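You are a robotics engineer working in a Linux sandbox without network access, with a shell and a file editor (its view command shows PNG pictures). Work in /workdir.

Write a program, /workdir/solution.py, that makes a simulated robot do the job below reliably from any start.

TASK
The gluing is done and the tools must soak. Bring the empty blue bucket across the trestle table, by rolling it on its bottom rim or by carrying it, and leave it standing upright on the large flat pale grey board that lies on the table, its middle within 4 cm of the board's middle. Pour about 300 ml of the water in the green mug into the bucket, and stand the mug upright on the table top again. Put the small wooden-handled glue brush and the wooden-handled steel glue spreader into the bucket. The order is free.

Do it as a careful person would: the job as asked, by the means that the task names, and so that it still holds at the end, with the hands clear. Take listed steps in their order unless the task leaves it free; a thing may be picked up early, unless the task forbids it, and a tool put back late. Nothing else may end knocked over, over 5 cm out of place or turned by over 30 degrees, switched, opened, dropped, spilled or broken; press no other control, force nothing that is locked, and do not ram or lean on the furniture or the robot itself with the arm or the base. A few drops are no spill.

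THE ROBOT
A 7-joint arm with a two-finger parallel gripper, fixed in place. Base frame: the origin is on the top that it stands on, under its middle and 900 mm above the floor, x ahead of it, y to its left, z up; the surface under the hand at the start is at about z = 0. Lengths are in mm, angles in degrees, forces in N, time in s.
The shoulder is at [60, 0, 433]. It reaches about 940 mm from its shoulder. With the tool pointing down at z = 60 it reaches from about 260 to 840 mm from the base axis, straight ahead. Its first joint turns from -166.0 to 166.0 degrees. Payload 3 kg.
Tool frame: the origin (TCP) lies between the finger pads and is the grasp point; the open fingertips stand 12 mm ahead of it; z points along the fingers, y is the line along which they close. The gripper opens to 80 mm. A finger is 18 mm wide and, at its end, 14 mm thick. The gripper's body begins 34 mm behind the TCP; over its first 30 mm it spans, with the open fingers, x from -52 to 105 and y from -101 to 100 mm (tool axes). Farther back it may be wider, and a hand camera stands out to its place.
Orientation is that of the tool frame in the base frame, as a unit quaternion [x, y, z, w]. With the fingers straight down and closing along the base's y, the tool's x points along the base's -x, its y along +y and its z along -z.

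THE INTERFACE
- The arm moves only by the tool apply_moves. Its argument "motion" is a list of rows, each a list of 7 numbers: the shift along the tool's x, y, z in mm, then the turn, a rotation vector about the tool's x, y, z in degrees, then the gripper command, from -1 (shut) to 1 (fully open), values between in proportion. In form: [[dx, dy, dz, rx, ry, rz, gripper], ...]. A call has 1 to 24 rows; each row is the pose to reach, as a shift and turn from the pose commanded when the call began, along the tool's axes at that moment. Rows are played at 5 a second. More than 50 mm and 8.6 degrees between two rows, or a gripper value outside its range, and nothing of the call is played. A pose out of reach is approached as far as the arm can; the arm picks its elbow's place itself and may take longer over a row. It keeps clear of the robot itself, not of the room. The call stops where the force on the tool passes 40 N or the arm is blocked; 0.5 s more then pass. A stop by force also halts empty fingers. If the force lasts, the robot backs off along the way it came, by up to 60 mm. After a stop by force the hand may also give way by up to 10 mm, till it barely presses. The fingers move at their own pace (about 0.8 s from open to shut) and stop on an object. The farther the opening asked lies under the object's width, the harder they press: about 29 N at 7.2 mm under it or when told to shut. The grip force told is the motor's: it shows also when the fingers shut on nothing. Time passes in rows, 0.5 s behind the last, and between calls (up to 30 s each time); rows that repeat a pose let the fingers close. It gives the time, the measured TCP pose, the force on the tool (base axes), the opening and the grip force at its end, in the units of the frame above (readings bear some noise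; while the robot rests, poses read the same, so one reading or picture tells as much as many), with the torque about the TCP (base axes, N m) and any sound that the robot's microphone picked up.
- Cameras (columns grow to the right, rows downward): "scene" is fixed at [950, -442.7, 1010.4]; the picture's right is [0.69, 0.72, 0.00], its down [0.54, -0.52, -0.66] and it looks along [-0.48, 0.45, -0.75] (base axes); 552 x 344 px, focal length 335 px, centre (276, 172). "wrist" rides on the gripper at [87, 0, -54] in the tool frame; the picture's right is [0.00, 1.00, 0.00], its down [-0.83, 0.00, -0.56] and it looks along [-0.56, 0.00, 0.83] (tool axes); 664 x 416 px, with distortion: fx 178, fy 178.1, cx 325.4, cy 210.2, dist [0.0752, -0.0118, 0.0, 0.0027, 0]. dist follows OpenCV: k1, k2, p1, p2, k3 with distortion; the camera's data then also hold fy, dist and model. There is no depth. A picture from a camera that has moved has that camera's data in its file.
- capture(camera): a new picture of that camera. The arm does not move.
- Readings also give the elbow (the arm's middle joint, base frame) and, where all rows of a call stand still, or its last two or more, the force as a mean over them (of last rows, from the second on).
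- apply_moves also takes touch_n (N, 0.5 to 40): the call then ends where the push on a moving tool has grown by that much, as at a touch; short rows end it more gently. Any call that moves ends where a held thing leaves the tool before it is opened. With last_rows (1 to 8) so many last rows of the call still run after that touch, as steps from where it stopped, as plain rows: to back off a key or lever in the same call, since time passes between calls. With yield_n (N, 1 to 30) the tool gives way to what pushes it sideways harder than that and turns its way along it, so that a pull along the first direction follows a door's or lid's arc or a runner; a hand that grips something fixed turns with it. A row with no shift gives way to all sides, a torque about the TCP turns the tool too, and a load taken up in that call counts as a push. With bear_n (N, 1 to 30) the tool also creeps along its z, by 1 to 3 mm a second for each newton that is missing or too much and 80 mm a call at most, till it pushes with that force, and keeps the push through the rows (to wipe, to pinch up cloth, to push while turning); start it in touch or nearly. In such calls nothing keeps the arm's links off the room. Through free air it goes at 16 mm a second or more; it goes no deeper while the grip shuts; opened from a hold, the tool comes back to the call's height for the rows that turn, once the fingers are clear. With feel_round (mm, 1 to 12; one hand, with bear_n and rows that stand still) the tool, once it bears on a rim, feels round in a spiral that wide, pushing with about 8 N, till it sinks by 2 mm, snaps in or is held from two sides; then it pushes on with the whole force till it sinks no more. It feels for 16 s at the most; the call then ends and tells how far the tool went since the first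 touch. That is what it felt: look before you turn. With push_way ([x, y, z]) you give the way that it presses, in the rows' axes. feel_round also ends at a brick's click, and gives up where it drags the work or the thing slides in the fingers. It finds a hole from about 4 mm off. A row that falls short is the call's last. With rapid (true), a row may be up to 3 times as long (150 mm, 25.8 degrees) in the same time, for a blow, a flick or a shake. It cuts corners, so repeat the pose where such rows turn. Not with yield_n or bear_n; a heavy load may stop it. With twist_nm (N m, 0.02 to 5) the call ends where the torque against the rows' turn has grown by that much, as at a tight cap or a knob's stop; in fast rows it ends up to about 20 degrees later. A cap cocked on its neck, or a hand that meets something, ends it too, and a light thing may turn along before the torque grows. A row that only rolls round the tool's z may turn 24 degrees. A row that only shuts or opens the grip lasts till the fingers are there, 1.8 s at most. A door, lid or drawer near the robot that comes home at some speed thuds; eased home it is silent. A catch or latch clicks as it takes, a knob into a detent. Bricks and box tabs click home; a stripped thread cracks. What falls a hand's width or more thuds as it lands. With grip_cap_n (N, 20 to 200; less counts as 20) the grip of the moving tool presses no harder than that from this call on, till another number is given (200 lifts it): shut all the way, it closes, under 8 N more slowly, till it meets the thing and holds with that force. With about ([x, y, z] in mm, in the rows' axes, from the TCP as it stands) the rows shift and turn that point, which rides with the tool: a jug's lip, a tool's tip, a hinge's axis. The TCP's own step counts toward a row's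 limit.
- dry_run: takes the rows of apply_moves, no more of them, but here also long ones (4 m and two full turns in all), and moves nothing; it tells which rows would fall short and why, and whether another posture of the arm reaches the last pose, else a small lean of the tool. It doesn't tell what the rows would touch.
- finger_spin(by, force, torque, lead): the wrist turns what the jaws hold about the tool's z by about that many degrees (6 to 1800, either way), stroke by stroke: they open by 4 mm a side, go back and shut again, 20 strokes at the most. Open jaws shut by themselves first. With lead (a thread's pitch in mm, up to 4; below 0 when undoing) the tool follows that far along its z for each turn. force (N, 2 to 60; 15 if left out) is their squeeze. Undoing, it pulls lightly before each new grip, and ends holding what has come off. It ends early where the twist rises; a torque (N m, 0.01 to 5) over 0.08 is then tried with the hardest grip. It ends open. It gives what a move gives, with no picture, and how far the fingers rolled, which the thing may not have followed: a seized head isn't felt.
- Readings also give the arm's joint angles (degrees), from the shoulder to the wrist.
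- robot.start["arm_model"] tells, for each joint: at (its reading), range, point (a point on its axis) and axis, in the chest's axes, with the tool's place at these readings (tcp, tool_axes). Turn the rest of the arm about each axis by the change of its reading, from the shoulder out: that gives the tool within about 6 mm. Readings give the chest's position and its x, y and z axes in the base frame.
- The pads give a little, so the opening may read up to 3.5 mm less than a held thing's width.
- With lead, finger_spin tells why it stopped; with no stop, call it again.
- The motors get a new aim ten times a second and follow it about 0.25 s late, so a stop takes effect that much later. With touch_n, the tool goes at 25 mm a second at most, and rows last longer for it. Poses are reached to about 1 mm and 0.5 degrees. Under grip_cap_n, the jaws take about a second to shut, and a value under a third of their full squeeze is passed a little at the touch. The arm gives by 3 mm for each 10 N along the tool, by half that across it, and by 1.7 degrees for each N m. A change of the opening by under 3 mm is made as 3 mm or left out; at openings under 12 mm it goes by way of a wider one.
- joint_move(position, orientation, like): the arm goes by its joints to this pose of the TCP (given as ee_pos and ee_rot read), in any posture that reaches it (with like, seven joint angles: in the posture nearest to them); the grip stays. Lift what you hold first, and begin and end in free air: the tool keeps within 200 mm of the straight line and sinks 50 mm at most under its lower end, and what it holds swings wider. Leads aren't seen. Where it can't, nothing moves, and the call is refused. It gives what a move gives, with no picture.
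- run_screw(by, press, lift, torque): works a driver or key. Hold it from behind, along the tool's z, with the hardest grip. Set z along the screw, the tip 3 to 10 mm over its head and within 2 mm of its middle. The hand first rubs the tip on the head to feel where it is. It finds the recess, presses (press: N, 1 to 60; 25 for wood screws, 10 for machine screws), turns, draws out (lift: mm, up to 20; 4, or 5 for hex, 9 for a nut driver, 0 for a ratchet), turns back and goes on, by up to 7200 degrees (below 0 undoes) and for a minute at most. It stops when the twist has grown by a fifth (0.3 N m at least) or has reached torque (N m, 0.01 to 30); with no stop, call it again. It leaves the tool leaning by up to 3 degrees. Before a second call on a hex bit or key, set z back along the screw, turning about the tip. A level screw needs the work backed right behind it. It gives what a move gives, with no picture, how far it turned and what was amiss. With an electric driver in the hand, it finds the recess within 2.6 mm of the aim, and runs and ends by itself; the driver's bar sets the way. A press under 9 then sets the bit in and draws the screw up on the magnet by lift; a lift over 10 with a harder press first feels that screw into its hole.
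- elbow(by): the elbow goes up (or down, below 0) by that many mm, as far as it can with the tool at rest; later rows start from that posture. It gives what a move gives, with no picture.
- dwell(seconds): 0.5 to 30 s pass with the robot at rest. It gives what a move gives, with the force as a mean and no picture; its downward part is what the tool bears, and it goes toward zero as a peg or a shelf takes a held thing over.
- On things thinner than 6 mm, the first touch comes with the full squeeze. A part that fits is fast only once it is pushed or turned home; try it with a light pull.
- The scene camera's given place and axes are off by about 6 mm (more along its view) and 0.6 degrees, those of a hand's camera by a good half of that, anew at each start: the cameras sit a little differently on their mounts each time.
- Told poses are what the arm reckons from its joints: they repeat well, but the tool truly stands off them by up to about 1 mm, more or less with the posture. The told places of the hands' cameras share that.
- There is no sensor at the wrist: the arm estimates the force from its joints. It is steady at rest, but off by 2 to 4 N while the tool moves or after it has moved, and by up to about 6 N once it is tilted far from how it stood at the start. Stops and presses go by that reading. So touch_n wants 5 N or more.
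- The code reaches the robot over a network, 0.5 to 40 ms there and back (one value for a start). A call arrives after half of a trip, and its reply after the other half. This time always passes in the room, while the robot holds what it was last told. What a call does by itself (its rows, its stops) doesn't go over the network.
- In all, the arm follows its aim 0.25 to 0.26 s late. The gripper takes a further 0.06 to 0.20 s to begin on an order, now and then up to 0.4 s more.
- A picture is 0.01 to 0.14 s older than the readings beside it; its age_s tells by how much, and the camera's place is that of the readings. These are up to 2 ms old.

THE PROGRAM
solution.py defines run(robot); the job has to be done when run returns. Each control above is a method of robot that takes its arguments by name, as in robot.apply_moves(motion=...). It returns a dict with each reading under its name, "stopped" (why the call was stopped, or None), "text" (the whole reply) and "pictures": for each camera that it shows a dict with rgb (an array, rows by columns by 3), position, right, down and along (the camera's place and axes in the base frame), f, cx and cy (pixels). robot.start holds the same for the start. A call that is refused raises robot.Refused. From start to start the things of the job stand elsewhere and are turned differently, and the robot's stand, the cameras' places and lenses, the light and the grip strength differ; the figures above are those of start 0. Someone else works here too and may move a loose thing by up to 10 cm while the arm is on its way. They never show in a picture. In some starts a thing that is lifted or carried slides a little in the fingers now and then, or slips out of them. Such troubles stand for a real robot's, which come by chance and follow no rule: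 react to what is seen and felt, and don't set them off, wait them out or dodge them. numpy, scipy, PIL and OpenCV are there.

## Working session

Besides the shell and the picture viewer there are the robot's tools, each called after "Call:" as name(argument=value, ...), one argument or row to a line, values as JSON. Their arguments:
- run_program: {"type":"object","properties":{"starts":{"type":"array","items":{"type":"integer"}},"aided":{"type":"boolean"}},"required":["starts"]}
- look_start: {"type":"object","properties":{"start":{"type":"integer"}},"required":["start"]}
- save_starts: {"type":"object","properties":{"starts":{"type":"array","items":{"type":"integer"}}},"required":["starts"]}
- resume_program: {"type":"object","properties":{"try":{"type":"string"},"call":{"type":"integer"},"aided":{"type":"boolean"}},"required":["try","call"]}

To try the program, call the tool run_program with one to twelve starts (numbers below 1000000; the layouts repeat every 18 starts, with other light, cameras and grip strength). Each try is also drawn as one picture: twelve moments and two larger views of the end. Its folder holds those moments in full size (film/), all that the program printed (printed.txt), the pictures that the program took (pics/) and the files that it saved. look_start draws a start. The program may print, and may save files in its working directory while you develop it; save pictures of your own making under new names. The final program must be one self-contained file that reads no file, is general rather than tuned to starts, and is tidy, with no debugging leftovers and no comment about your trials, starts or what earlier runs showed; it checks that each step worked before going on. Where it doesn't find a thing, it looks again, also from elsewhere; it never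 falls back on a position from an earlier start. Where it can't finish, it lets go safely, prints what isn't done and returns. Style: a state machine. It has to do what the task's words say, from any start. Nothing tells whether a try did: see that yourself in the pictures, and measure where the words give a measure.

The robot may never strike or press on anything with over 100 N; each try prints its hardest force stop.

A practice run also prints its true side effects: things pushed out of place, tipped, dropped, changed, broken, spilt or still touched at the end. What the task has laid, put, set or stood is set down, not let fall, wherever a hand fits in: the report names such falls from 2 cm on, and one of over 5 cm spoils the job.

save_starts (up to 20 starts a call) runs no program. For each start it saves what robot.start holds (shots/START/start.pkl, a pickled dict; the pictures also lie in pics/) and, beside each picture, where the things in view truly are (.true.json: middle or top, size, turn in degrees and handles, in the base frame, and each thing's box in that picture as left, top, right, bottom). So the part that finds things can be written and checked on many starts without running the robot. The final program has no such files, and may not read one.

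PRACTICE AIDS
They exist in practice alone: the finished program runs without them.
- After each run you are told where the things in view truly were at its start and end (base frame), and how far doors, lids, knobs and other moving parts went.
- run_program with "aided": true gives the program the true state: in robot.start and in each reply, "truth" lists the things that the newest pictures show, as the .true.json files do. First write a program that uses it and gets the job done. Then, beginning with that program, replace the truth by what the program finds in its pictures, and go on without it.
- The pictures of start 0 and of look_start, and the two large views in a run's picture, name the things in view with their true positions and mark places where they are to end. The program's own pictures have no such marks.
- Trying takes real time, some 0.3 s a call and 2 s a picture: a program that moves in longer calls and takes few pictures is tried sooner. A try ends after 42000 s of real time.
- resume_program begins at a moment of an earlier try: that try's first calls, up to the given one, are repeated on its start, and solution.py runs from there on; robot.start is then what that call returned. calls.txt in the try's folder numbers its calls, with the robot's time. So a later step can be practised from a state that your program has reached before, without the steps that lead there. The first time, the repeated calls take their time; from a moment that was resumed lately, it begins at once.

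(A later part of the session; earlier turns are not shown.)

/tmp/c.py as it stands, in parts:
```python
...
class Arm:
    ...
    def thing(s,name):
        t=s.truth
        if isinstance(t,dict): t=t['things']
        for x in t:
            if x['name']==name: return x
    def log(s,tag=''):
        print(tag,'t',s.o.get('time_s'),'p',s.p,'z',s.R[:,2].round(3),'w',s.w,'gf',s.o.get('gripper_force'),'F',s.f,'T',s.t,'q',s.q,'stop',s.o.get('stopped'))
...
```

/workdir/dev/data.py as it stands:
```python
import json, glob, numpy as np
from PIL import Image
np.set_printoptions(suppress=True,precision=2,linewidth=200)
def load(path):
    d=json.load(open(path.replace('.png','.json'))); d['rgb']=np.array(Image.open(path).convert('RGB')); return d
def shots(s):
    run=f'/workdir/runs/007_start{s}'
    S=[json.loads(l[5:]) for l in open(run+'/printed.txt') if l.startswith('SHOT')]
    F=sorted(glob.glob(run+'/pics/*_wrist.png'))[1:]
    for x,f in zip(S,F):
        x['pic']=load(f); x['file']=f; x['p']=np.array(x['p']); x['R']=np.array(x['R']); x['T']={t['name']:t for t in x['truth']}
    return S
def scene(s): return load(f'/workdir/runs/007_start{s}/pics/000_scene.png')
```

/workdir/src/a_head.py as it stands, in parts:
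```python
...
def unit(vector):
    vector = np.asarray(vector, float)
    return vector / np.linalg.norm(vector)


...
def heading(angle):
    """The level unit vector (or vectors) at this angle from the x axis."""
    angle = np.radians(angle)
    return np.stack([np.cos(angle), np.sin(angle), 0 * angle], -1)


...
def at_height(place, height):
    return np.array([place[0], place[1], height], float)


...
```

View /tmp/m.png

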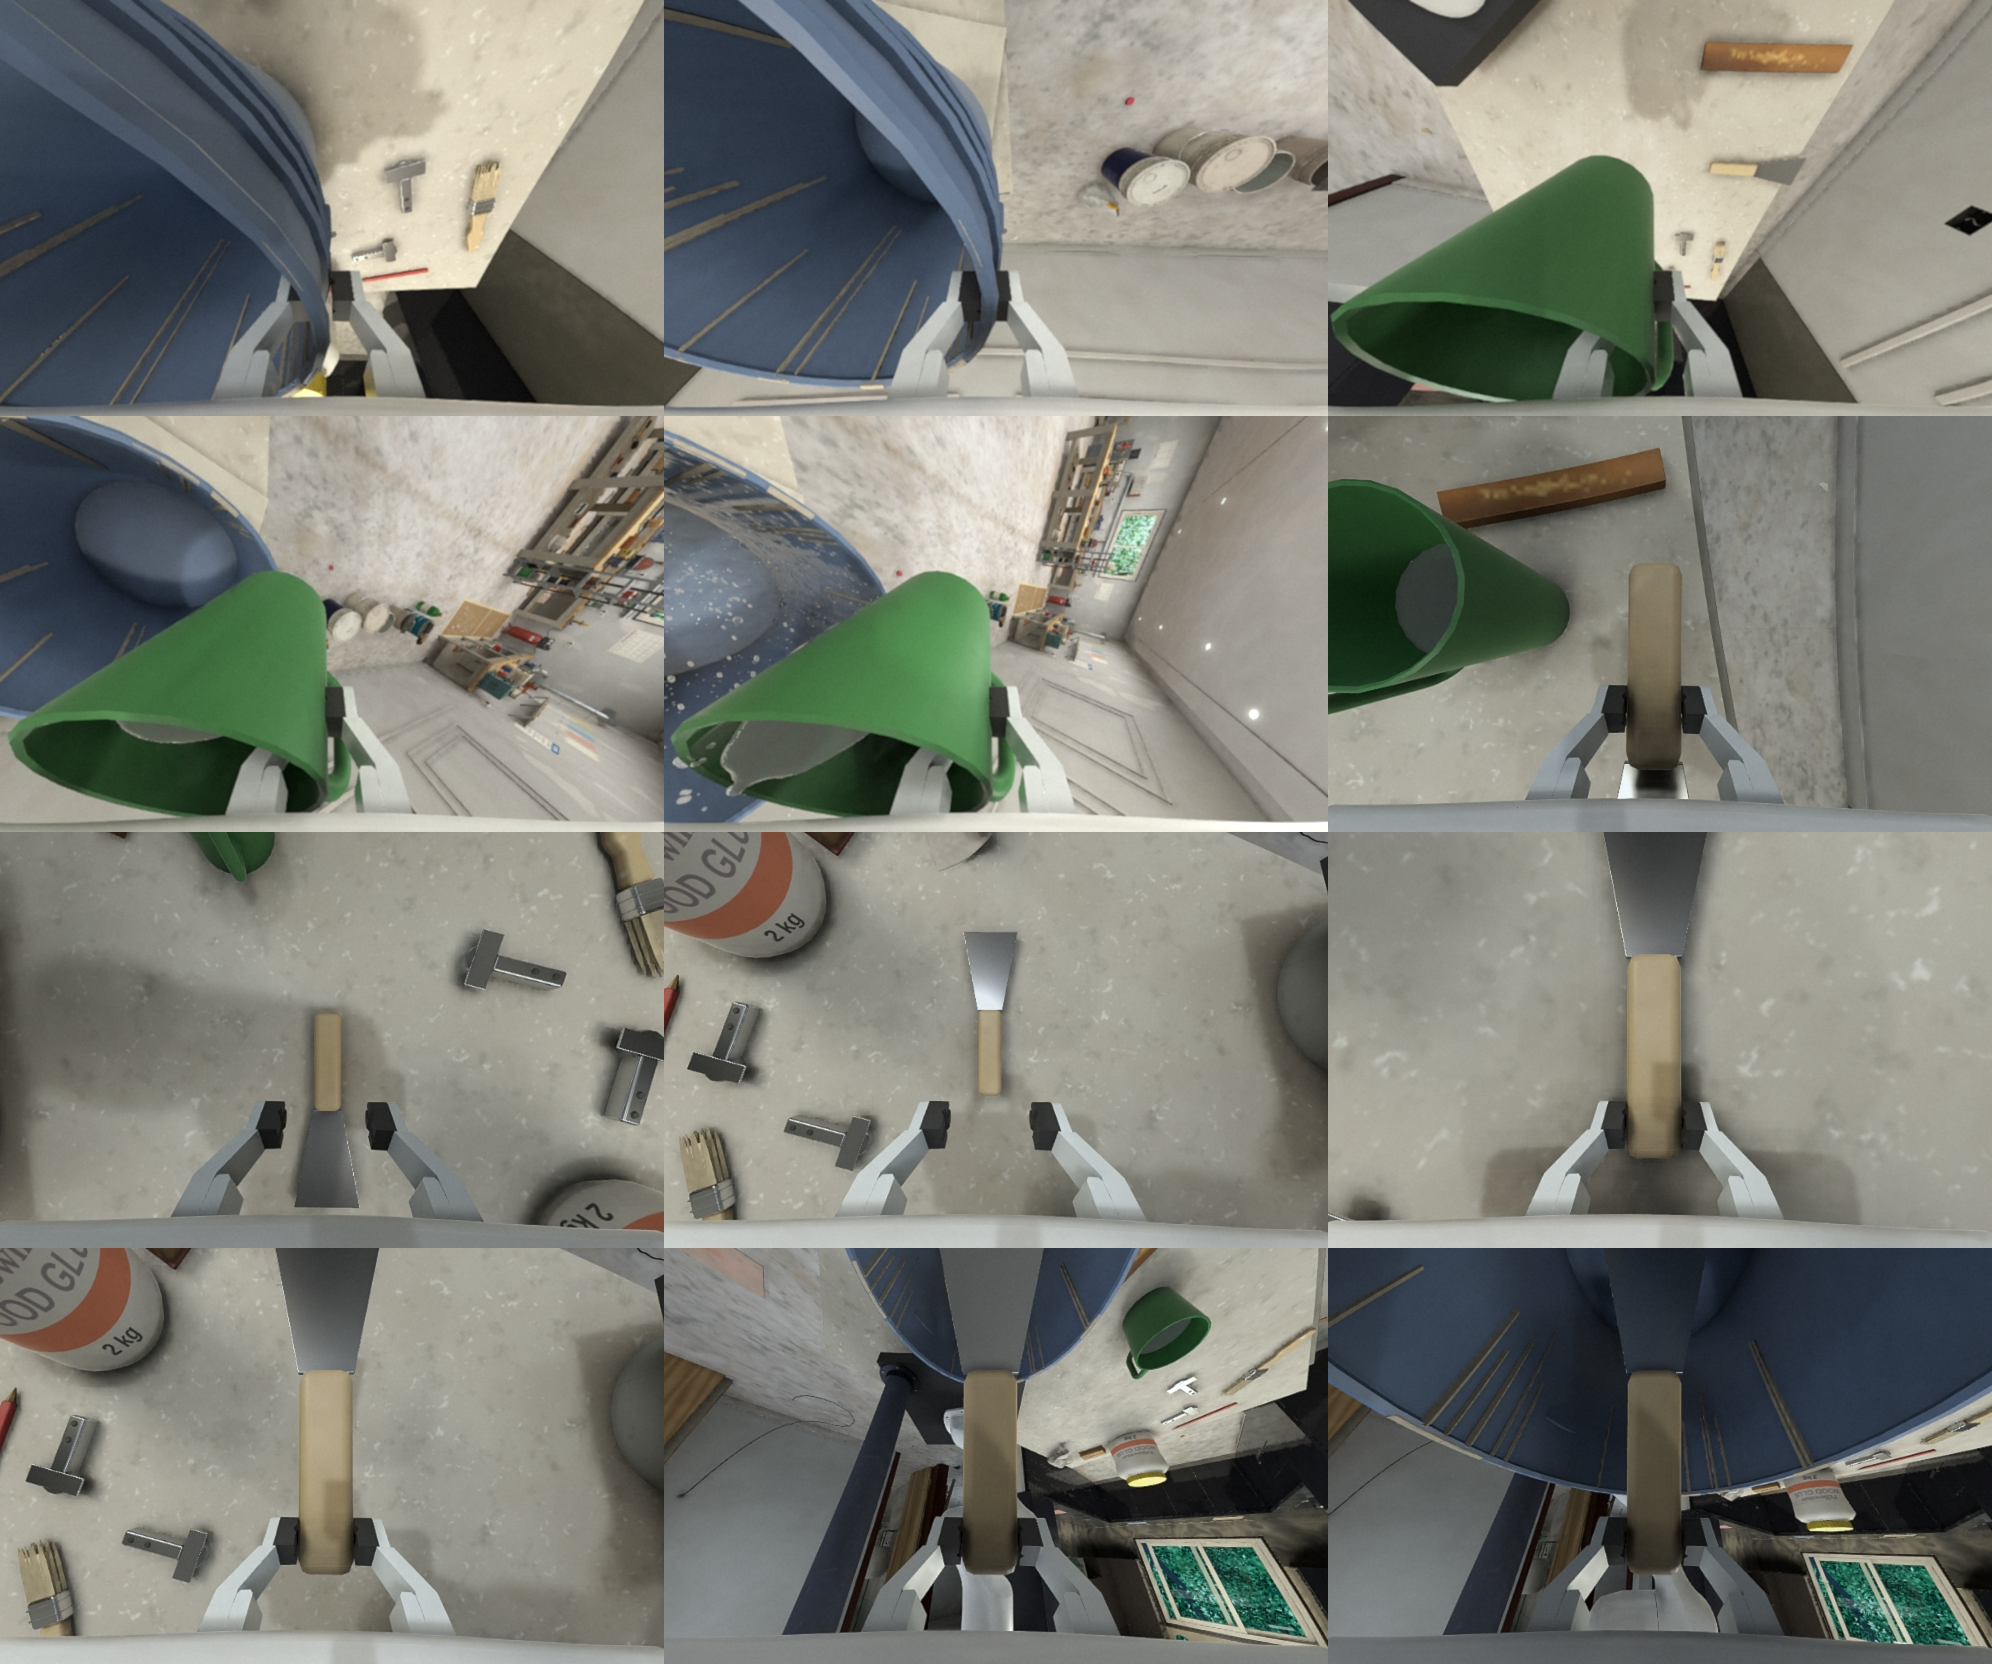

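```bash
cd /workdir/src && cat > b_view.py <<'EOF'

# ---------------------------------------------------------------- pictures

class View:
    """One picture with its camera's geometry and its colour measures, which are NaN where the hand hides the room."""

    def __init__(self, picture, hand_axes=None, hand_place=None, opening=80.0):
        self.told_origin = np.array(picture["position"], float)
        self.told_axes = np.array([unit(picture[key]) for key in ("right", "down", "along")])
        self.origin, self.axes = self.told_origin, self.told_axes
        self.focal = np.array([picture["f"], picture.get("fy") or picture["f"]], float)
        self.centre = np.array([picture["cx"], picture["cy"]], float) - 0.5
        self.dist = np.zeros(5) if picture.get("dist") is None else np.array(picture["dist"], float)
        rgb = cv2.GaussianBlur(np.asarray(picture["rgb"], np.float32)[..., :3], (0, 0), 0.6)
        self.pixels = np.stack(np.meshgrid(np.arange(rgb.shape[1]), np.arange(rgb.shape[0])), -1).astype(float)
        if hand_axes is not None:
            rgb[self._hand(hand_axes, hand_place, opening)] = np.nan
        red, green, blue = (np.ascontiguousarray(layer) for layer in np.moveaxis(rgb, 2, 0))
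        self.red = red
        self.light = np.log((red + green + blue) / 3 + 8)
        self.blue = (blue - red) / (blue + red + 16)
        self.green = (green - np.maximum(red, blue)) / (green + 10)
        self.yellow = (np.minimum(red, green) - blue) / (red + 10)
        self.warm = (red - blue) / (red + 10)

    def _hand(self, axes, place, opening):
        """The pixels that may show the fingers or the gripper's body."""
        camera, rays = (self.origin - place) @ axes, self.rays(self.pixels) @ axes
        hidden = np.zeros(rays.shape[:2], bool)
        for x in (12.0, 0.0, -12.0):
            hit = camera + rays * ((x - camera[0]) / np.minimum(rays[..., :1], -1e-3))
            side, ahead = np.abs(hit[..., 1]) - opening / 2, hit[..., 2]
            hidden |= (ahead < 21) & (side > -7) & (side < 24 + (12 - ahead) * 0.9) | (ahead < -19)
        return hidden

    def mounted(self, error):
        """Allow for how the camera sits on its mount: a shift and a turn in its own axes."""
        self.origin = self.told_origin + error[:3] @ self.told_axes
        self.axes = Rotation.from_rotvec(np.radians(error[3:])).as_matrix().T @ self.told_axes
        return self

    def _distort(self, xy):
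        k1, k2, p1, p2, k3 = self.dist
        x, y = xy[..., 0], xy[..., 1]
        rr = x * x + y * y
        radial = 1 + rr * (k1 + rr * (k2 + rr * k3))
        return np.stack([x * radial + 2 * p1 * x * y + p2 * (rr + 2 * x * x),
                         y * radial + p1 * (rr + 2 * y * y) + 2 * p2 * x * y], -1)

    def project(self, points):
        """Pixels of base-frame points; those outside the lens's field land far off the picture."""
        local = (np.asarray(points, float) - self.origin) @ self.axes.T
        xy = local[..., :2] / np.maximum(local[..., 2:], 1e-3)
        inside = (xy ** 2).sum(-1, keepdims=True) < 4.8
        return np.where(inside, self._distort(np.where(inside, xy, 0)) * self.focal + self.centre, -1e4)

    def rays(self, pixels):
        seen = (np.asarray(pixels, float) - self.centre) / self.focal
        xy = seen.copy()
        for _ in range(8):
            xy += (seen - self._distort(xy)) * 0.85
        return np.concatenate([xy, np.ones(xy.shape[:-1] + (1,))], -1) @ self.axes

    def on_plane(self, pixels, height):
        rays = self.rays(pixels)
        return self.origin + rays * ((height - self.origin[2]) / np.minimum(rays[..., 2:], -1e-3))

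    def sample(self, image, points):
        """The image where it shows these points, NaN where it doesn't."""
        pixels = self.project(points).astype(np.float32)
        values = cv2.remap(image, pixels.reshape(-1, pixels.shape[-2], 2), None, cv2.INTER_LINEAR, borderValue=np.nan)
        return values.reshape(pixels.shape[:-1])


class Grid:
    """A square of level cells round a place; rows run along y and columns along x."""

    def __init__(self, middle, reach, cell):
        steps = np.arange(-int(reach / cell), int(reach / cell) + 1) * float(cell)
        x, y = np.meshgrid(middle[0] + steps, middle[1] + steps)
        self.cell = cell
        self.points = np.stack([x, y, 0 * x], -1)

    def at(self, height):
        return self.points + UP * height

    def disc(self, radius):
        steps = np.arange(-int(radius / self.cell), int(radius / self.cell) + 1) * self.cell
        return (np.hypot(*np.meshgrid(steps, steps)) <= radius).astype(np.float32)

    def read(self, image, points):
        """The image's values at the cells nearest to these points."""
        index = np.rint((np.asarray(points)[..., :2] - self.points[0, 0, :2]) / self.cell).astype(int)
        index = np.clip(index, 0, len(self.points) - 1)
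        return image[index[..., 1], index[..., 0]]


def correlate(image, kernel):
    return cv2.filter2D(np.asarray(image, np.float32), -1, np.asarray(kernel, np.float32),
                        borderType=cv2.BORDER_CONSTANT)


def peak(image):
    return np.unravel_index(np.argmax(image), image.shape)

EOF
cat > c_round.py <<'EOF'

# ---------------------------------------------------------------- round things

Round = namedtuple("Round", "name colour least height top_radius foot_radius coloured_from")
BUCKET = Round("bucket", "blue", 0.10, 250.0, 120.0, 100.0, 0.0)
MUG = Round("mug", "green", 0.13, 120.0, 49.6, 43.0, 0.0)
JAR = Round("jar", "yellow", 0.40, 208.0, 58.0, 58.0, 208.0)
WORK_AREA = (np.array([350.0, 0.0, 0.0]), 800)
RING = heading(np.arange(0, 360, 4))


def coloured(view, thing):
    """1 where the picture has the thing's colour (holes filled), 0 where it hasn't, NaN where it can't tell."""
    measure = getattr(view, thing.colour)
    mask = ndimage.binary_fill_holes(ndimage.binary_closing(measure > thing.least, iterations=1))
    hidden = np.isnan(measure) | ((view.blue > BUCKET.least) & ~mask)
    return np.where(hidden, np.nan, mask).astype(np.float32)


def find_round(views, thing, foot=0.0):
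    """Where an upright round thing stands: the place at which all of its level slices have its colour."""
    grid = Grid(*WORK_AREA, 5)
    masks = [coloured(view, thing) for view in views]
    fills = []
    for height in np.linspace(thing.coloured_from, thing.height, 3):
        disc = grid.disc(np.interp(height, (0, thing.height), (thing.foot_radius, thing.top_radius)))
        layers = np.array([view.sample(mask, grid.at(foot + height)) for view, mask in zip(views, masks)])
        seen = correlate(np.isfinite(layers).sum(0), disc)
        fills.append(correlate(np.nansum(layers, 0), disc) / np.maximum(seen, 0.6 * disc.sum()))
    score = np.mean(fills, 0) * (np.min(fills, 0) > 0.6)
    if score.max() < 0.8:
        return None
    labels = ndimage.label(score > score.max() - 0.015)[0]
    return at_height(grid.points[labels == labels[peak(score)]].mean(0), foot)


def edge_pixels(view, image, middle, radius, width):
    """Pixels at which the image falls most steeply on lines that cross a level circle outward."""
    radii = np.linspace(radius - width, radius + width, 61)
    points = middle + RING[:, None] * radii[:, None]
    values = view.sample(image, points)
    fall = -ndimage.gaussian_filter1d(values, min(4.0, 30 / width), axis=1, order=1, mode="nearest")
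    whole = np.isfinite(fall).all(1)
    best = np.argmax(np.nan_to_num(fall), 1)
    strength = np.nan_to_num(fall).max(1)
    if whole.sum() < 10:
        return np.zeros((0, 2))
    keep = whole & (best > 1) & (best < len(radii) - 2) & (strength > 0.25 * np.median(strength[whole]))
    return view.project(points[np.arange(len(RING)), best][keep])


def circle_misses(view, pixels, middle, radius):
    return np.linalg.norm(view.on_plane(pixels, middle[2]) - middle, axis=1) - radius


def trace_rim(view, thing, foot):
    """The rim's middle and outer edge in a picture from above it, or None where no such rim shows near that foot."""
    middle = foot + UP * thing.height
    radius = thing.top_radius
    image = np.minimum(getattr(view, thing.colour), 2 * thing.least)
    for width in (0.25, 0.1, 0.06):
        pixels = edge_pixels(view, image, middle, radius, width * thing.top_radius)
        if len(pixels) < 35:
            return None
        fit = least_squares(lambda x: circle_misses(view, pixels, at_height(x, middle[2]), x[2]),
                            [middle[0], middle[1], radius], loss="cauchy", f_scale=0.01 * thing.top_radius)
        middle, radius = at_height(fit.x, middle[2]), fit.x[2]
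    fits = np.abs(fit.fun) < 0.03 * thing.top_radius
    if fits.sum() < 35 or abs(radius / thing.top_radius - 1) > 0.12:
        return None
    return middle, pixels[fits]

EOF
cd /workdir/dev && cat > lib.py <<'EOF'
import glob
exec(''.join(open(f).read() for f in sorted(glob.glob('/workdir/src/[a-z]_*.py'))))
from data import *
def V(x): return View(x['pic'],x['R'],x['p'],x['w'])
def tc(x,n):
    t=x['T'].get(n)
    if t is None: return None
    c=np.array(t['centre'],float)
    if n=='mug': c=c+heading(t['yaw'])*21.5
    return c
EOF
cat > t1.py <<'EOF'
from lib import *
import time
ims=[]
for s in range(18,27):
    S=shots(s); t=time.time(); vs=[V(x) for x in S[:3]]; sc=View(scene(s)); t1=time.time()-t
    x=S[1]
    out=[]
    for th,n in ((BUCKET,'washing bucket'),(MUG,'mug'),(JAR,None)):
        for vv in (vs,[sc],vs+[sc]):
            f=find_round(vv,th); out.append(None if f is None else (f-(tc(x,n) if n else 0))[:2].round())
    print(s,round(t1,2),round(time.time()-t,2),*out)
    im=S[1]['pic']['rgb'].copy(); im[np.isnan(vs[1].red)]//=2; ims.append(im)
Image.fromarray(np.vstack([np.hstack(ims[i:i+3]) for i in (0,3,6)])).save('/tmp/m.png')
EOF
python t1.py
```

```text
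18 0.27 1.3 [-3. -6.] None [-6. -2.] [-2. -4.] [0. 6.] [-2.  1.] None [ 750. -292.] None
19 0.24 1.19 None None None [1. 6.] [-3.  5.] [-1.  6.] None None None
20 0.18 1.14 [-4. -4.] [ 9. 18.] [ 1. -2.] [-1.  4.] [ 5. -7.] [0. 2.] None [ 750. -302.] None
21 0.17 1.15 [ -6. -14.] [26. 20.] [ -1. -10.] None None None None [ 310. -695.] [ 315. -692.]
22 0.13 1.07 [ 6. -6.] None [ 3. -4.] [8. 1.] None [8. 1.] None [ 755. -282.] None
23 0.14 1.06 None [-21.   8.] None None [ 4. -5.] None None None None
24 0.16 1.02 [  3. -15.] None [-1. -6.] [ 2. -7.] None [ 2. -7.] None [ 751. -375.] None
25 0.15 1.06 None [-26.  19.] None [-3.  2.] None [-3. -0.] None None None
26 0.13 1.03 None [-30. -41.] None [-8.  1.] [ -8. -10.] [-7. -2.] None None None
```

View /tmp/m.png

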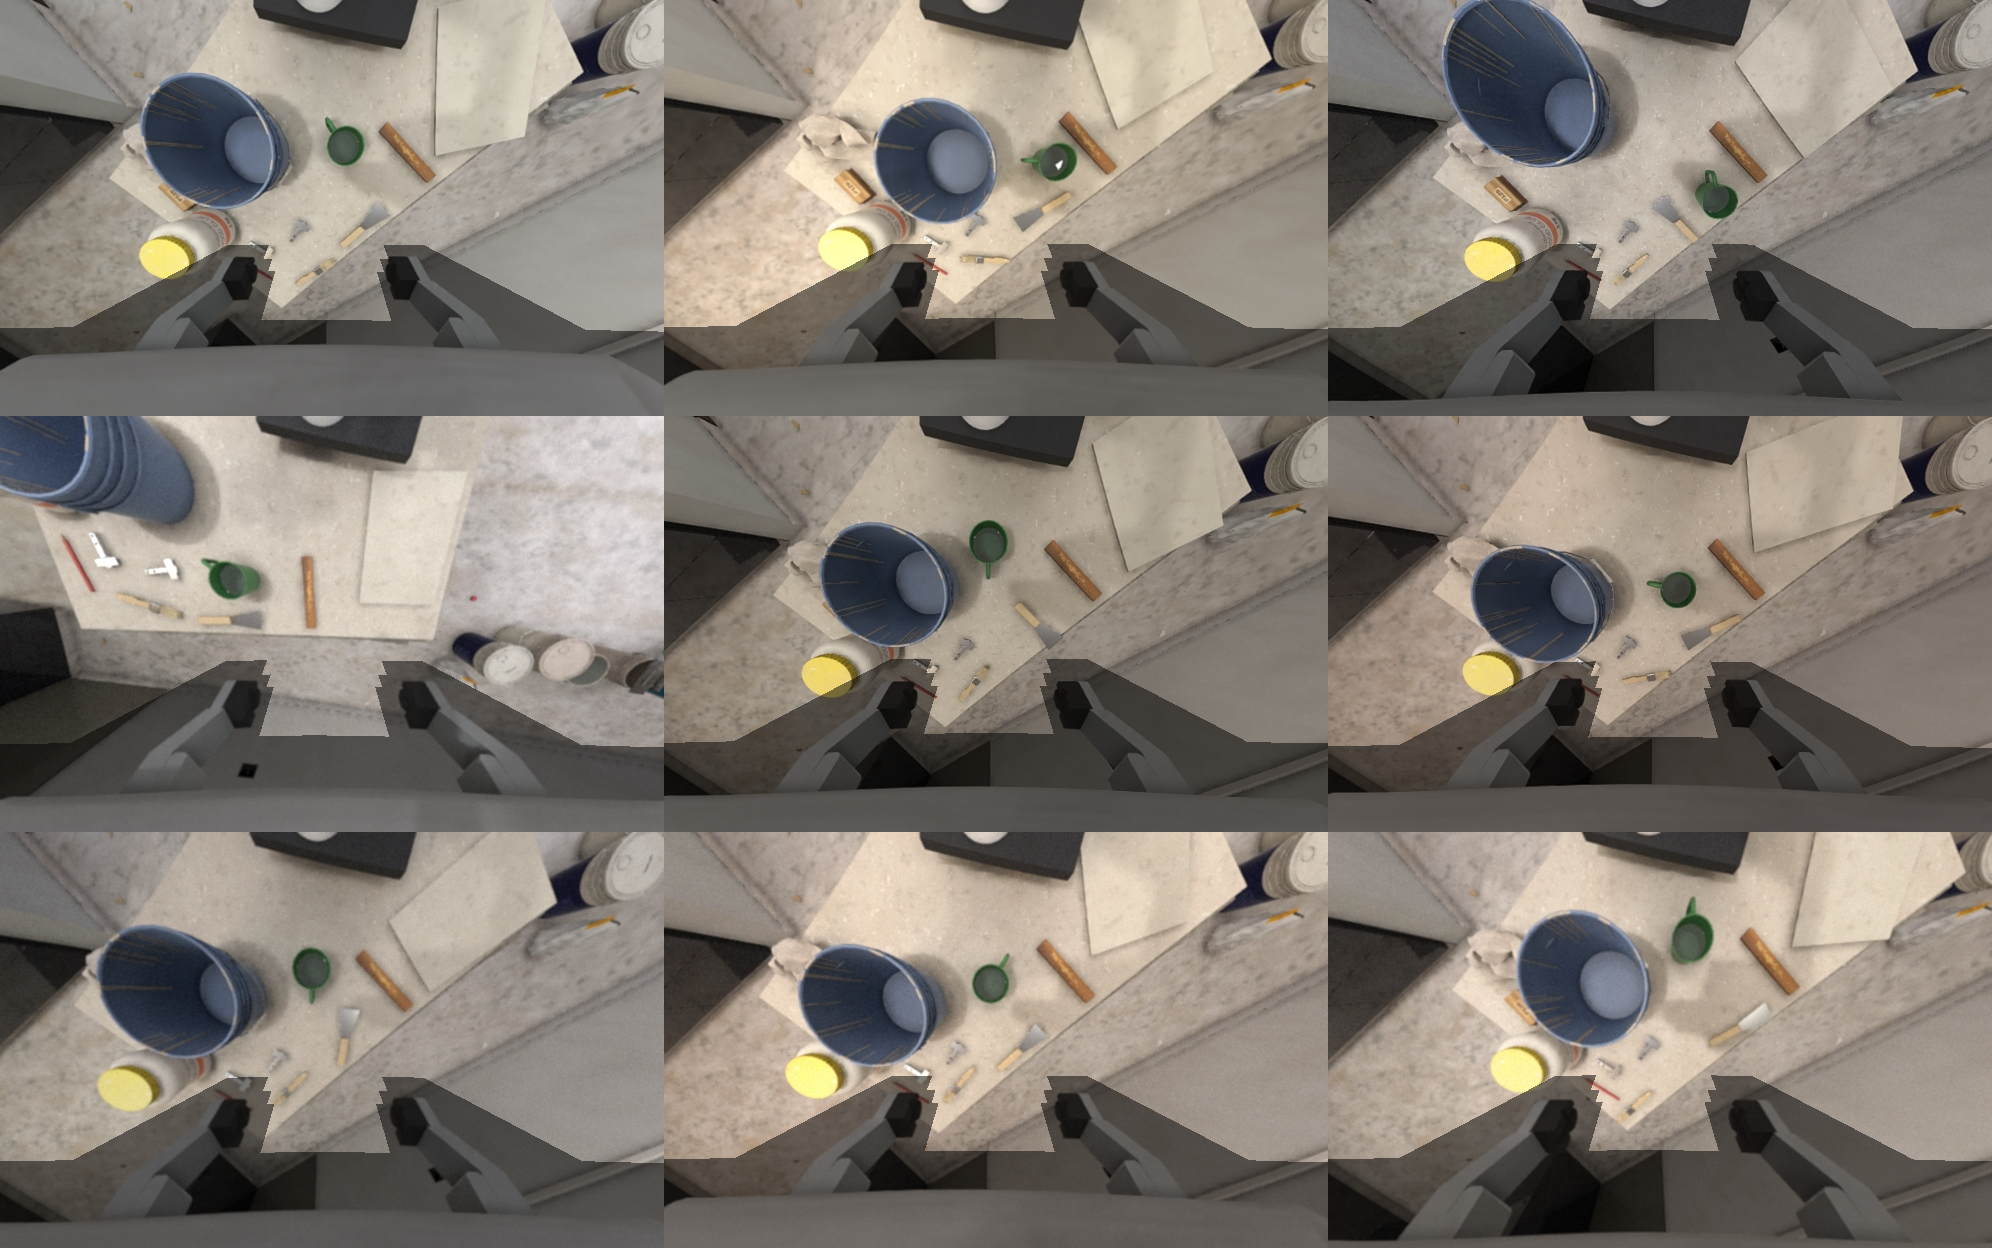

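```bash
cd /workdir/dev && cat > t2.py <<'EOF'
from lib import *
ims=[]
for s in (19,21,23,26):
    S=shots(s); row=[]
    for v,pic in [(V(x),x['pic']) for x in S[:2]]+[(View(scene(s)),scene(s))]:
        im=np.zeros((416,664,3),np.uint8); g=pic['rgb'].mean(2)//2; h,w=g.shape
        im[:h,:w]=g[...,None]
        a=im[:h,:w]
        a[v.blue>0.04]=(0,0,160); a[v.blue>0.1]=(0,80,255); a[v.green>0.07]=(0,130,0);a[v.green>0.13]=(0,255,0); a[v.yellow>0.3]=(160,130,0); a[v.yellow>0.4]=(255,255,0)
        row.append(im)
    ims.append(np.hstack(row))
Image.fromarray(np.vstack(ims)).save('/tmp/m.png')
EOF
python t2.py
```

```text
(no output)
```

View /tmp/m.png

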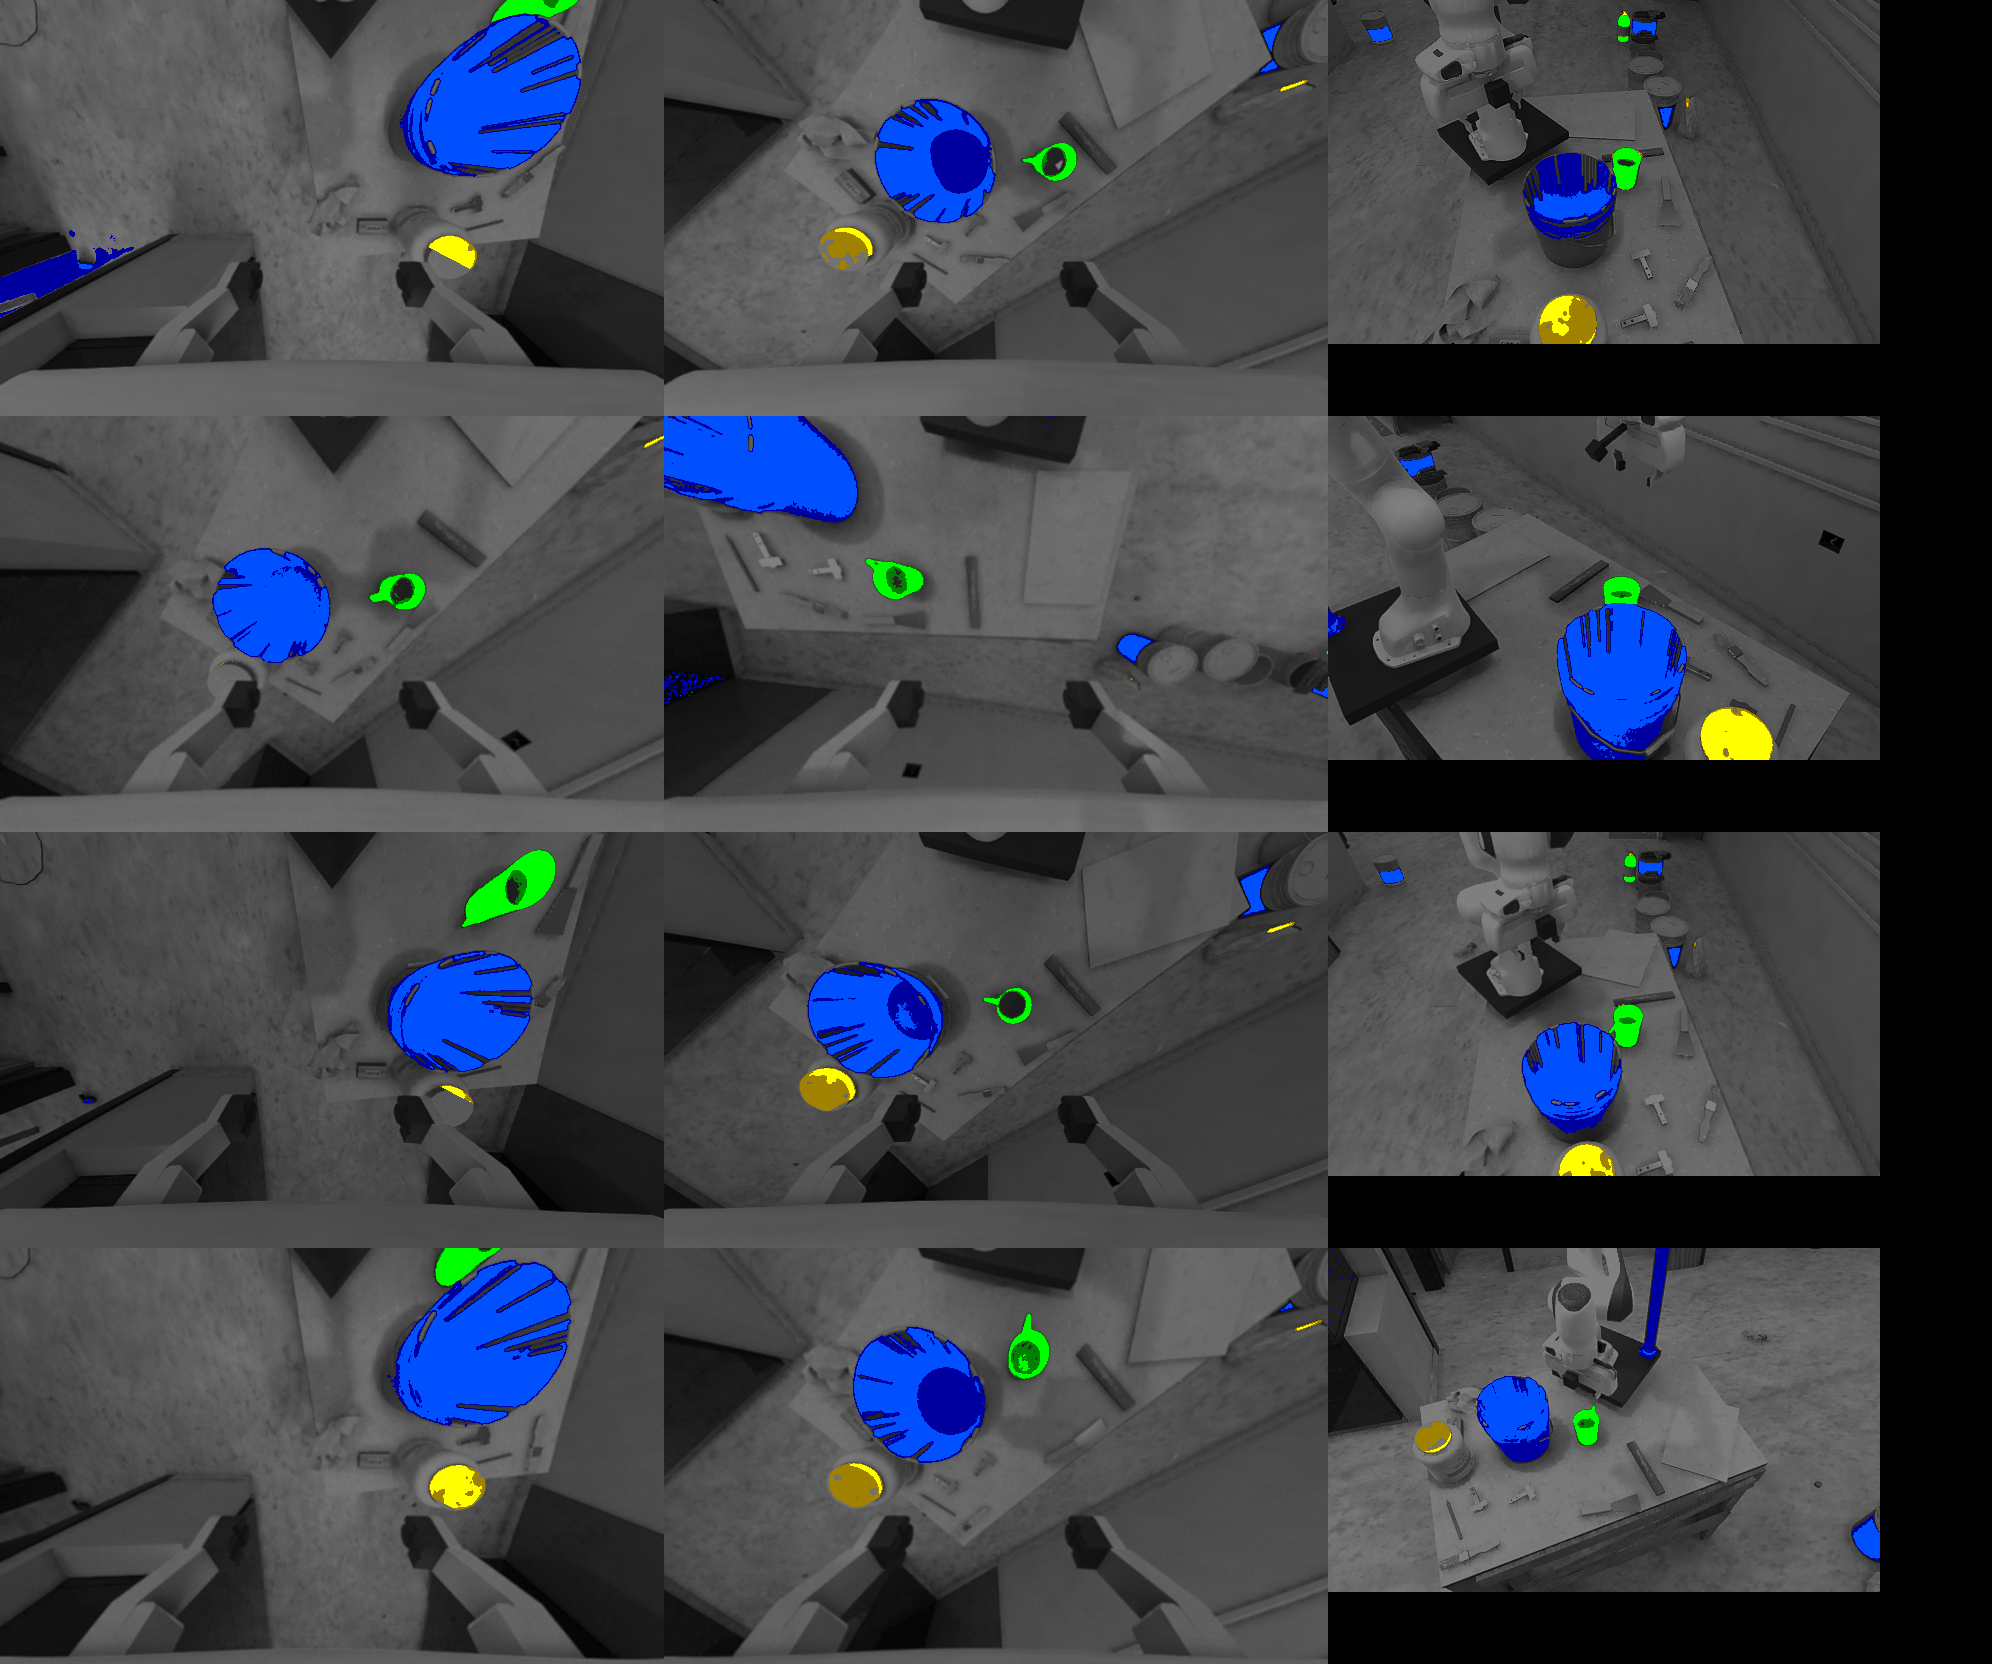

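```bash
cd /workdir/src && python - <<'EOF'
s=open('b_view.py').read()
s=s.replace("""        if hand_axes is not None:
            rgb[""","""        level = rgb.mean(2)
        pale = (level > np.percentile(level, 50)) & (level < 245)
        rgb /= np.median(rgb[pale] / level[pale, None], axis=0)
        if hand_axes is not None:
            rgb[""")
open('b_view.py','w').write(s)
s=open('c_round.py').read()
s=s.replace('"blue", 0.10','"blue", 0.08').replace('"yellow", 0.40','"yellow", 0.22').replace('"green", 0.13','"green", 0.10')
s=s.replace("iterations=1","iterations=2")
s=s.replace("""    fills = []
    for height in np.linspace(thing.coloured_from, thing.height, 3):
        disc = grid.disc(np.interp(height, (0, thing.height), (thing.foot_radius, thing.top_radius)))
        layers = np.array([view.sample(mask, grid.at(foot + height)) for view, mask in zip(views, masks)])
        seen = correlate(np.isfinite(layers).sum(0), disc)
        fills.append(correlate(np.nansum(layers, 0), disc) / np.maximum(seen, 0.6 * disc.sum()))
    score = np.mean(fills, 0) * (np.min(fills, 0) > 0.6)
    if score.max() < 0.8:
""","""
    def fill(height, radius):
        layers = np.array([view.sample(mask, grid.at(foot + height)) for view, mask in zip(views, masks)])
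        disc = grid.disc(radius)
        seen = correlate(np.isfinite(layers).sum(0), disc)
        return correlate(np.nansum(layers, 0), disc) / np.maximum(seen, 0.6 * disc.sum())

    fills = [fill(height, np.interp(height, (0, thing.height), (thing.foot_radius, thing.top_radius)))
             for height in np.linspace(thing.coloured_from, thing.height, 3)]
    score = np.mean(fills, 0) * (np.min(fills, 0) > 0.55) * (fill(thing.height, 1.7 * thing.top_radius) < 0.8)
    if score.max() < 0.75:
""")
open('c_round.py','w').write(s)
EOF
cd ../dev; python t1.py; sed -i 's/v.blue>0.04/v.blue>0.08/; s/v.blue>0.1\]/v.blue>0.13]/; s/v.yellow>0.3/v.yellow>0.22/; s/v.yellow>0.4/v.yellow>0.3/' t2.py; python t2.py
cat > t3.py <<'EOF'
from lib import *
import pickle
for s in range(18):
    sc=View(load(f'/workdir/shots/{s}/pics/000_scene.png')); x={'T':{t['name']:t for t in json.load(open(f'/workdir/shots/{s}/pics/000_scene.true.json'))['things']}}
    out=[]
    for th,n in ((BUCKET,'washing bucket'),(MUG,'mug'),(JAR,None)):
        f=find_round([sc],th); c=tc(x,n) if n else 0; out.append(None if f is None else (f-(0 if c is None else c))[:2].round())
    print(s,*out)
EOF
python t3.py
```

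```text
18 0.23 1.41 [-2. -4.] [-5.  5.] [-2. -1.] [-2. -4.] [0. 4.] [-2. -3.] [ 738. -285.] [ 747. -288.] [ 746. -287.]
19 0.23 1.38 [0. 1.] [-9.  3.] [-1.  2.] [0. 4.] [-3.  3.] [-1.  3.] None [ 708. -260.] None
20 0.23 1.38 [-3. -2.] [  5. -12.] [ 0. -5.] [-2.  3.] [ 5. -8.] [-1.  2.] [ 745. -282.] [ 751. -301.] [ 750. -291.]
21 0.19 1.35 [-0. -0.] [ 2. -6.] [-1. -5.] [2. 0.] None [ 4. -3.] None [ 316. -691.] [ 318. -688.]
22 0.18 1.31 [ 6. -2.] [4. 2.] [ 6. -0.] [8. 1.] None [ 9. -2.] [ 750. -286.] [ 755. -280.] [ 752. -282.]
23 0.18 1.31 [-1. -1.] [-7.  1.] [-2. -2.] [-0. -2.] [ 5. -7.] [-0. -2.] [ 738. -288.] [ 745. -290.] [ 745. -289.]
24 0.18 1.33 [ -1. -11.] [3. 1.] [ 0. -7.] [ 2. -7.] None [ 7. -8.] [ 740. -362.] [ 751. -364.] [ 748. -365.]
25 0.18 1.33 [-2.  0.] [-18.  11.] [-2.  1.] [-1.  0.] None [-3. -0.] [ 700. -312.] [ 708. -325.] [ 703. -319.]
26 0.18 1.3 [-2. -1.] [ -6. -10.] [-3. -3.] [-8.  1.] [ -8. -10.] [-7. -2.] [ 670. -218.] [ 675. -212.] [ 673. -216.]
0 [-5.  7.] [-3. 12.] [ 745. -285.]
1 [-17.   4.] [-26.  33.] [ 693. -252.]
2 [ 1. -6.] [  1. -12.] [ 747. -298.]
3 [-0. 24.] [7. 8.] [ 325. -678.]
4 [-23.   8.] [-10.   7.] [ 735. -280.]
5 [-3. -2.] None None
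6 [-0. -2.] [9. 4.] [ 752. -352.]
7 [-11.  16.] [0. 8.] [ 708. -318.]
8 [-8. 14.] None [ 672. -208.]
9 [5. 8.] [13.  8.] None
10 [ 3. -2.] [14. -4.] [ 752. -290.]
11 [12.  7.] [12.  9.] [ 753. -289.]
12 [-6. 10.] [-4.  8.] [ 707. -252.]
13 [-8. 15.] None [ 318. -628.]
14 [-7. 19.] [ 2. 16.] [ 712. -313.]
15 [-8. -5.] [-12.  -1.] [ 743. -288.]
16 [0. 8.] [5. 6.] [ 326. -786.]
17 [ -9. -11.] [-6. -4.] [ 815. -358.]
```

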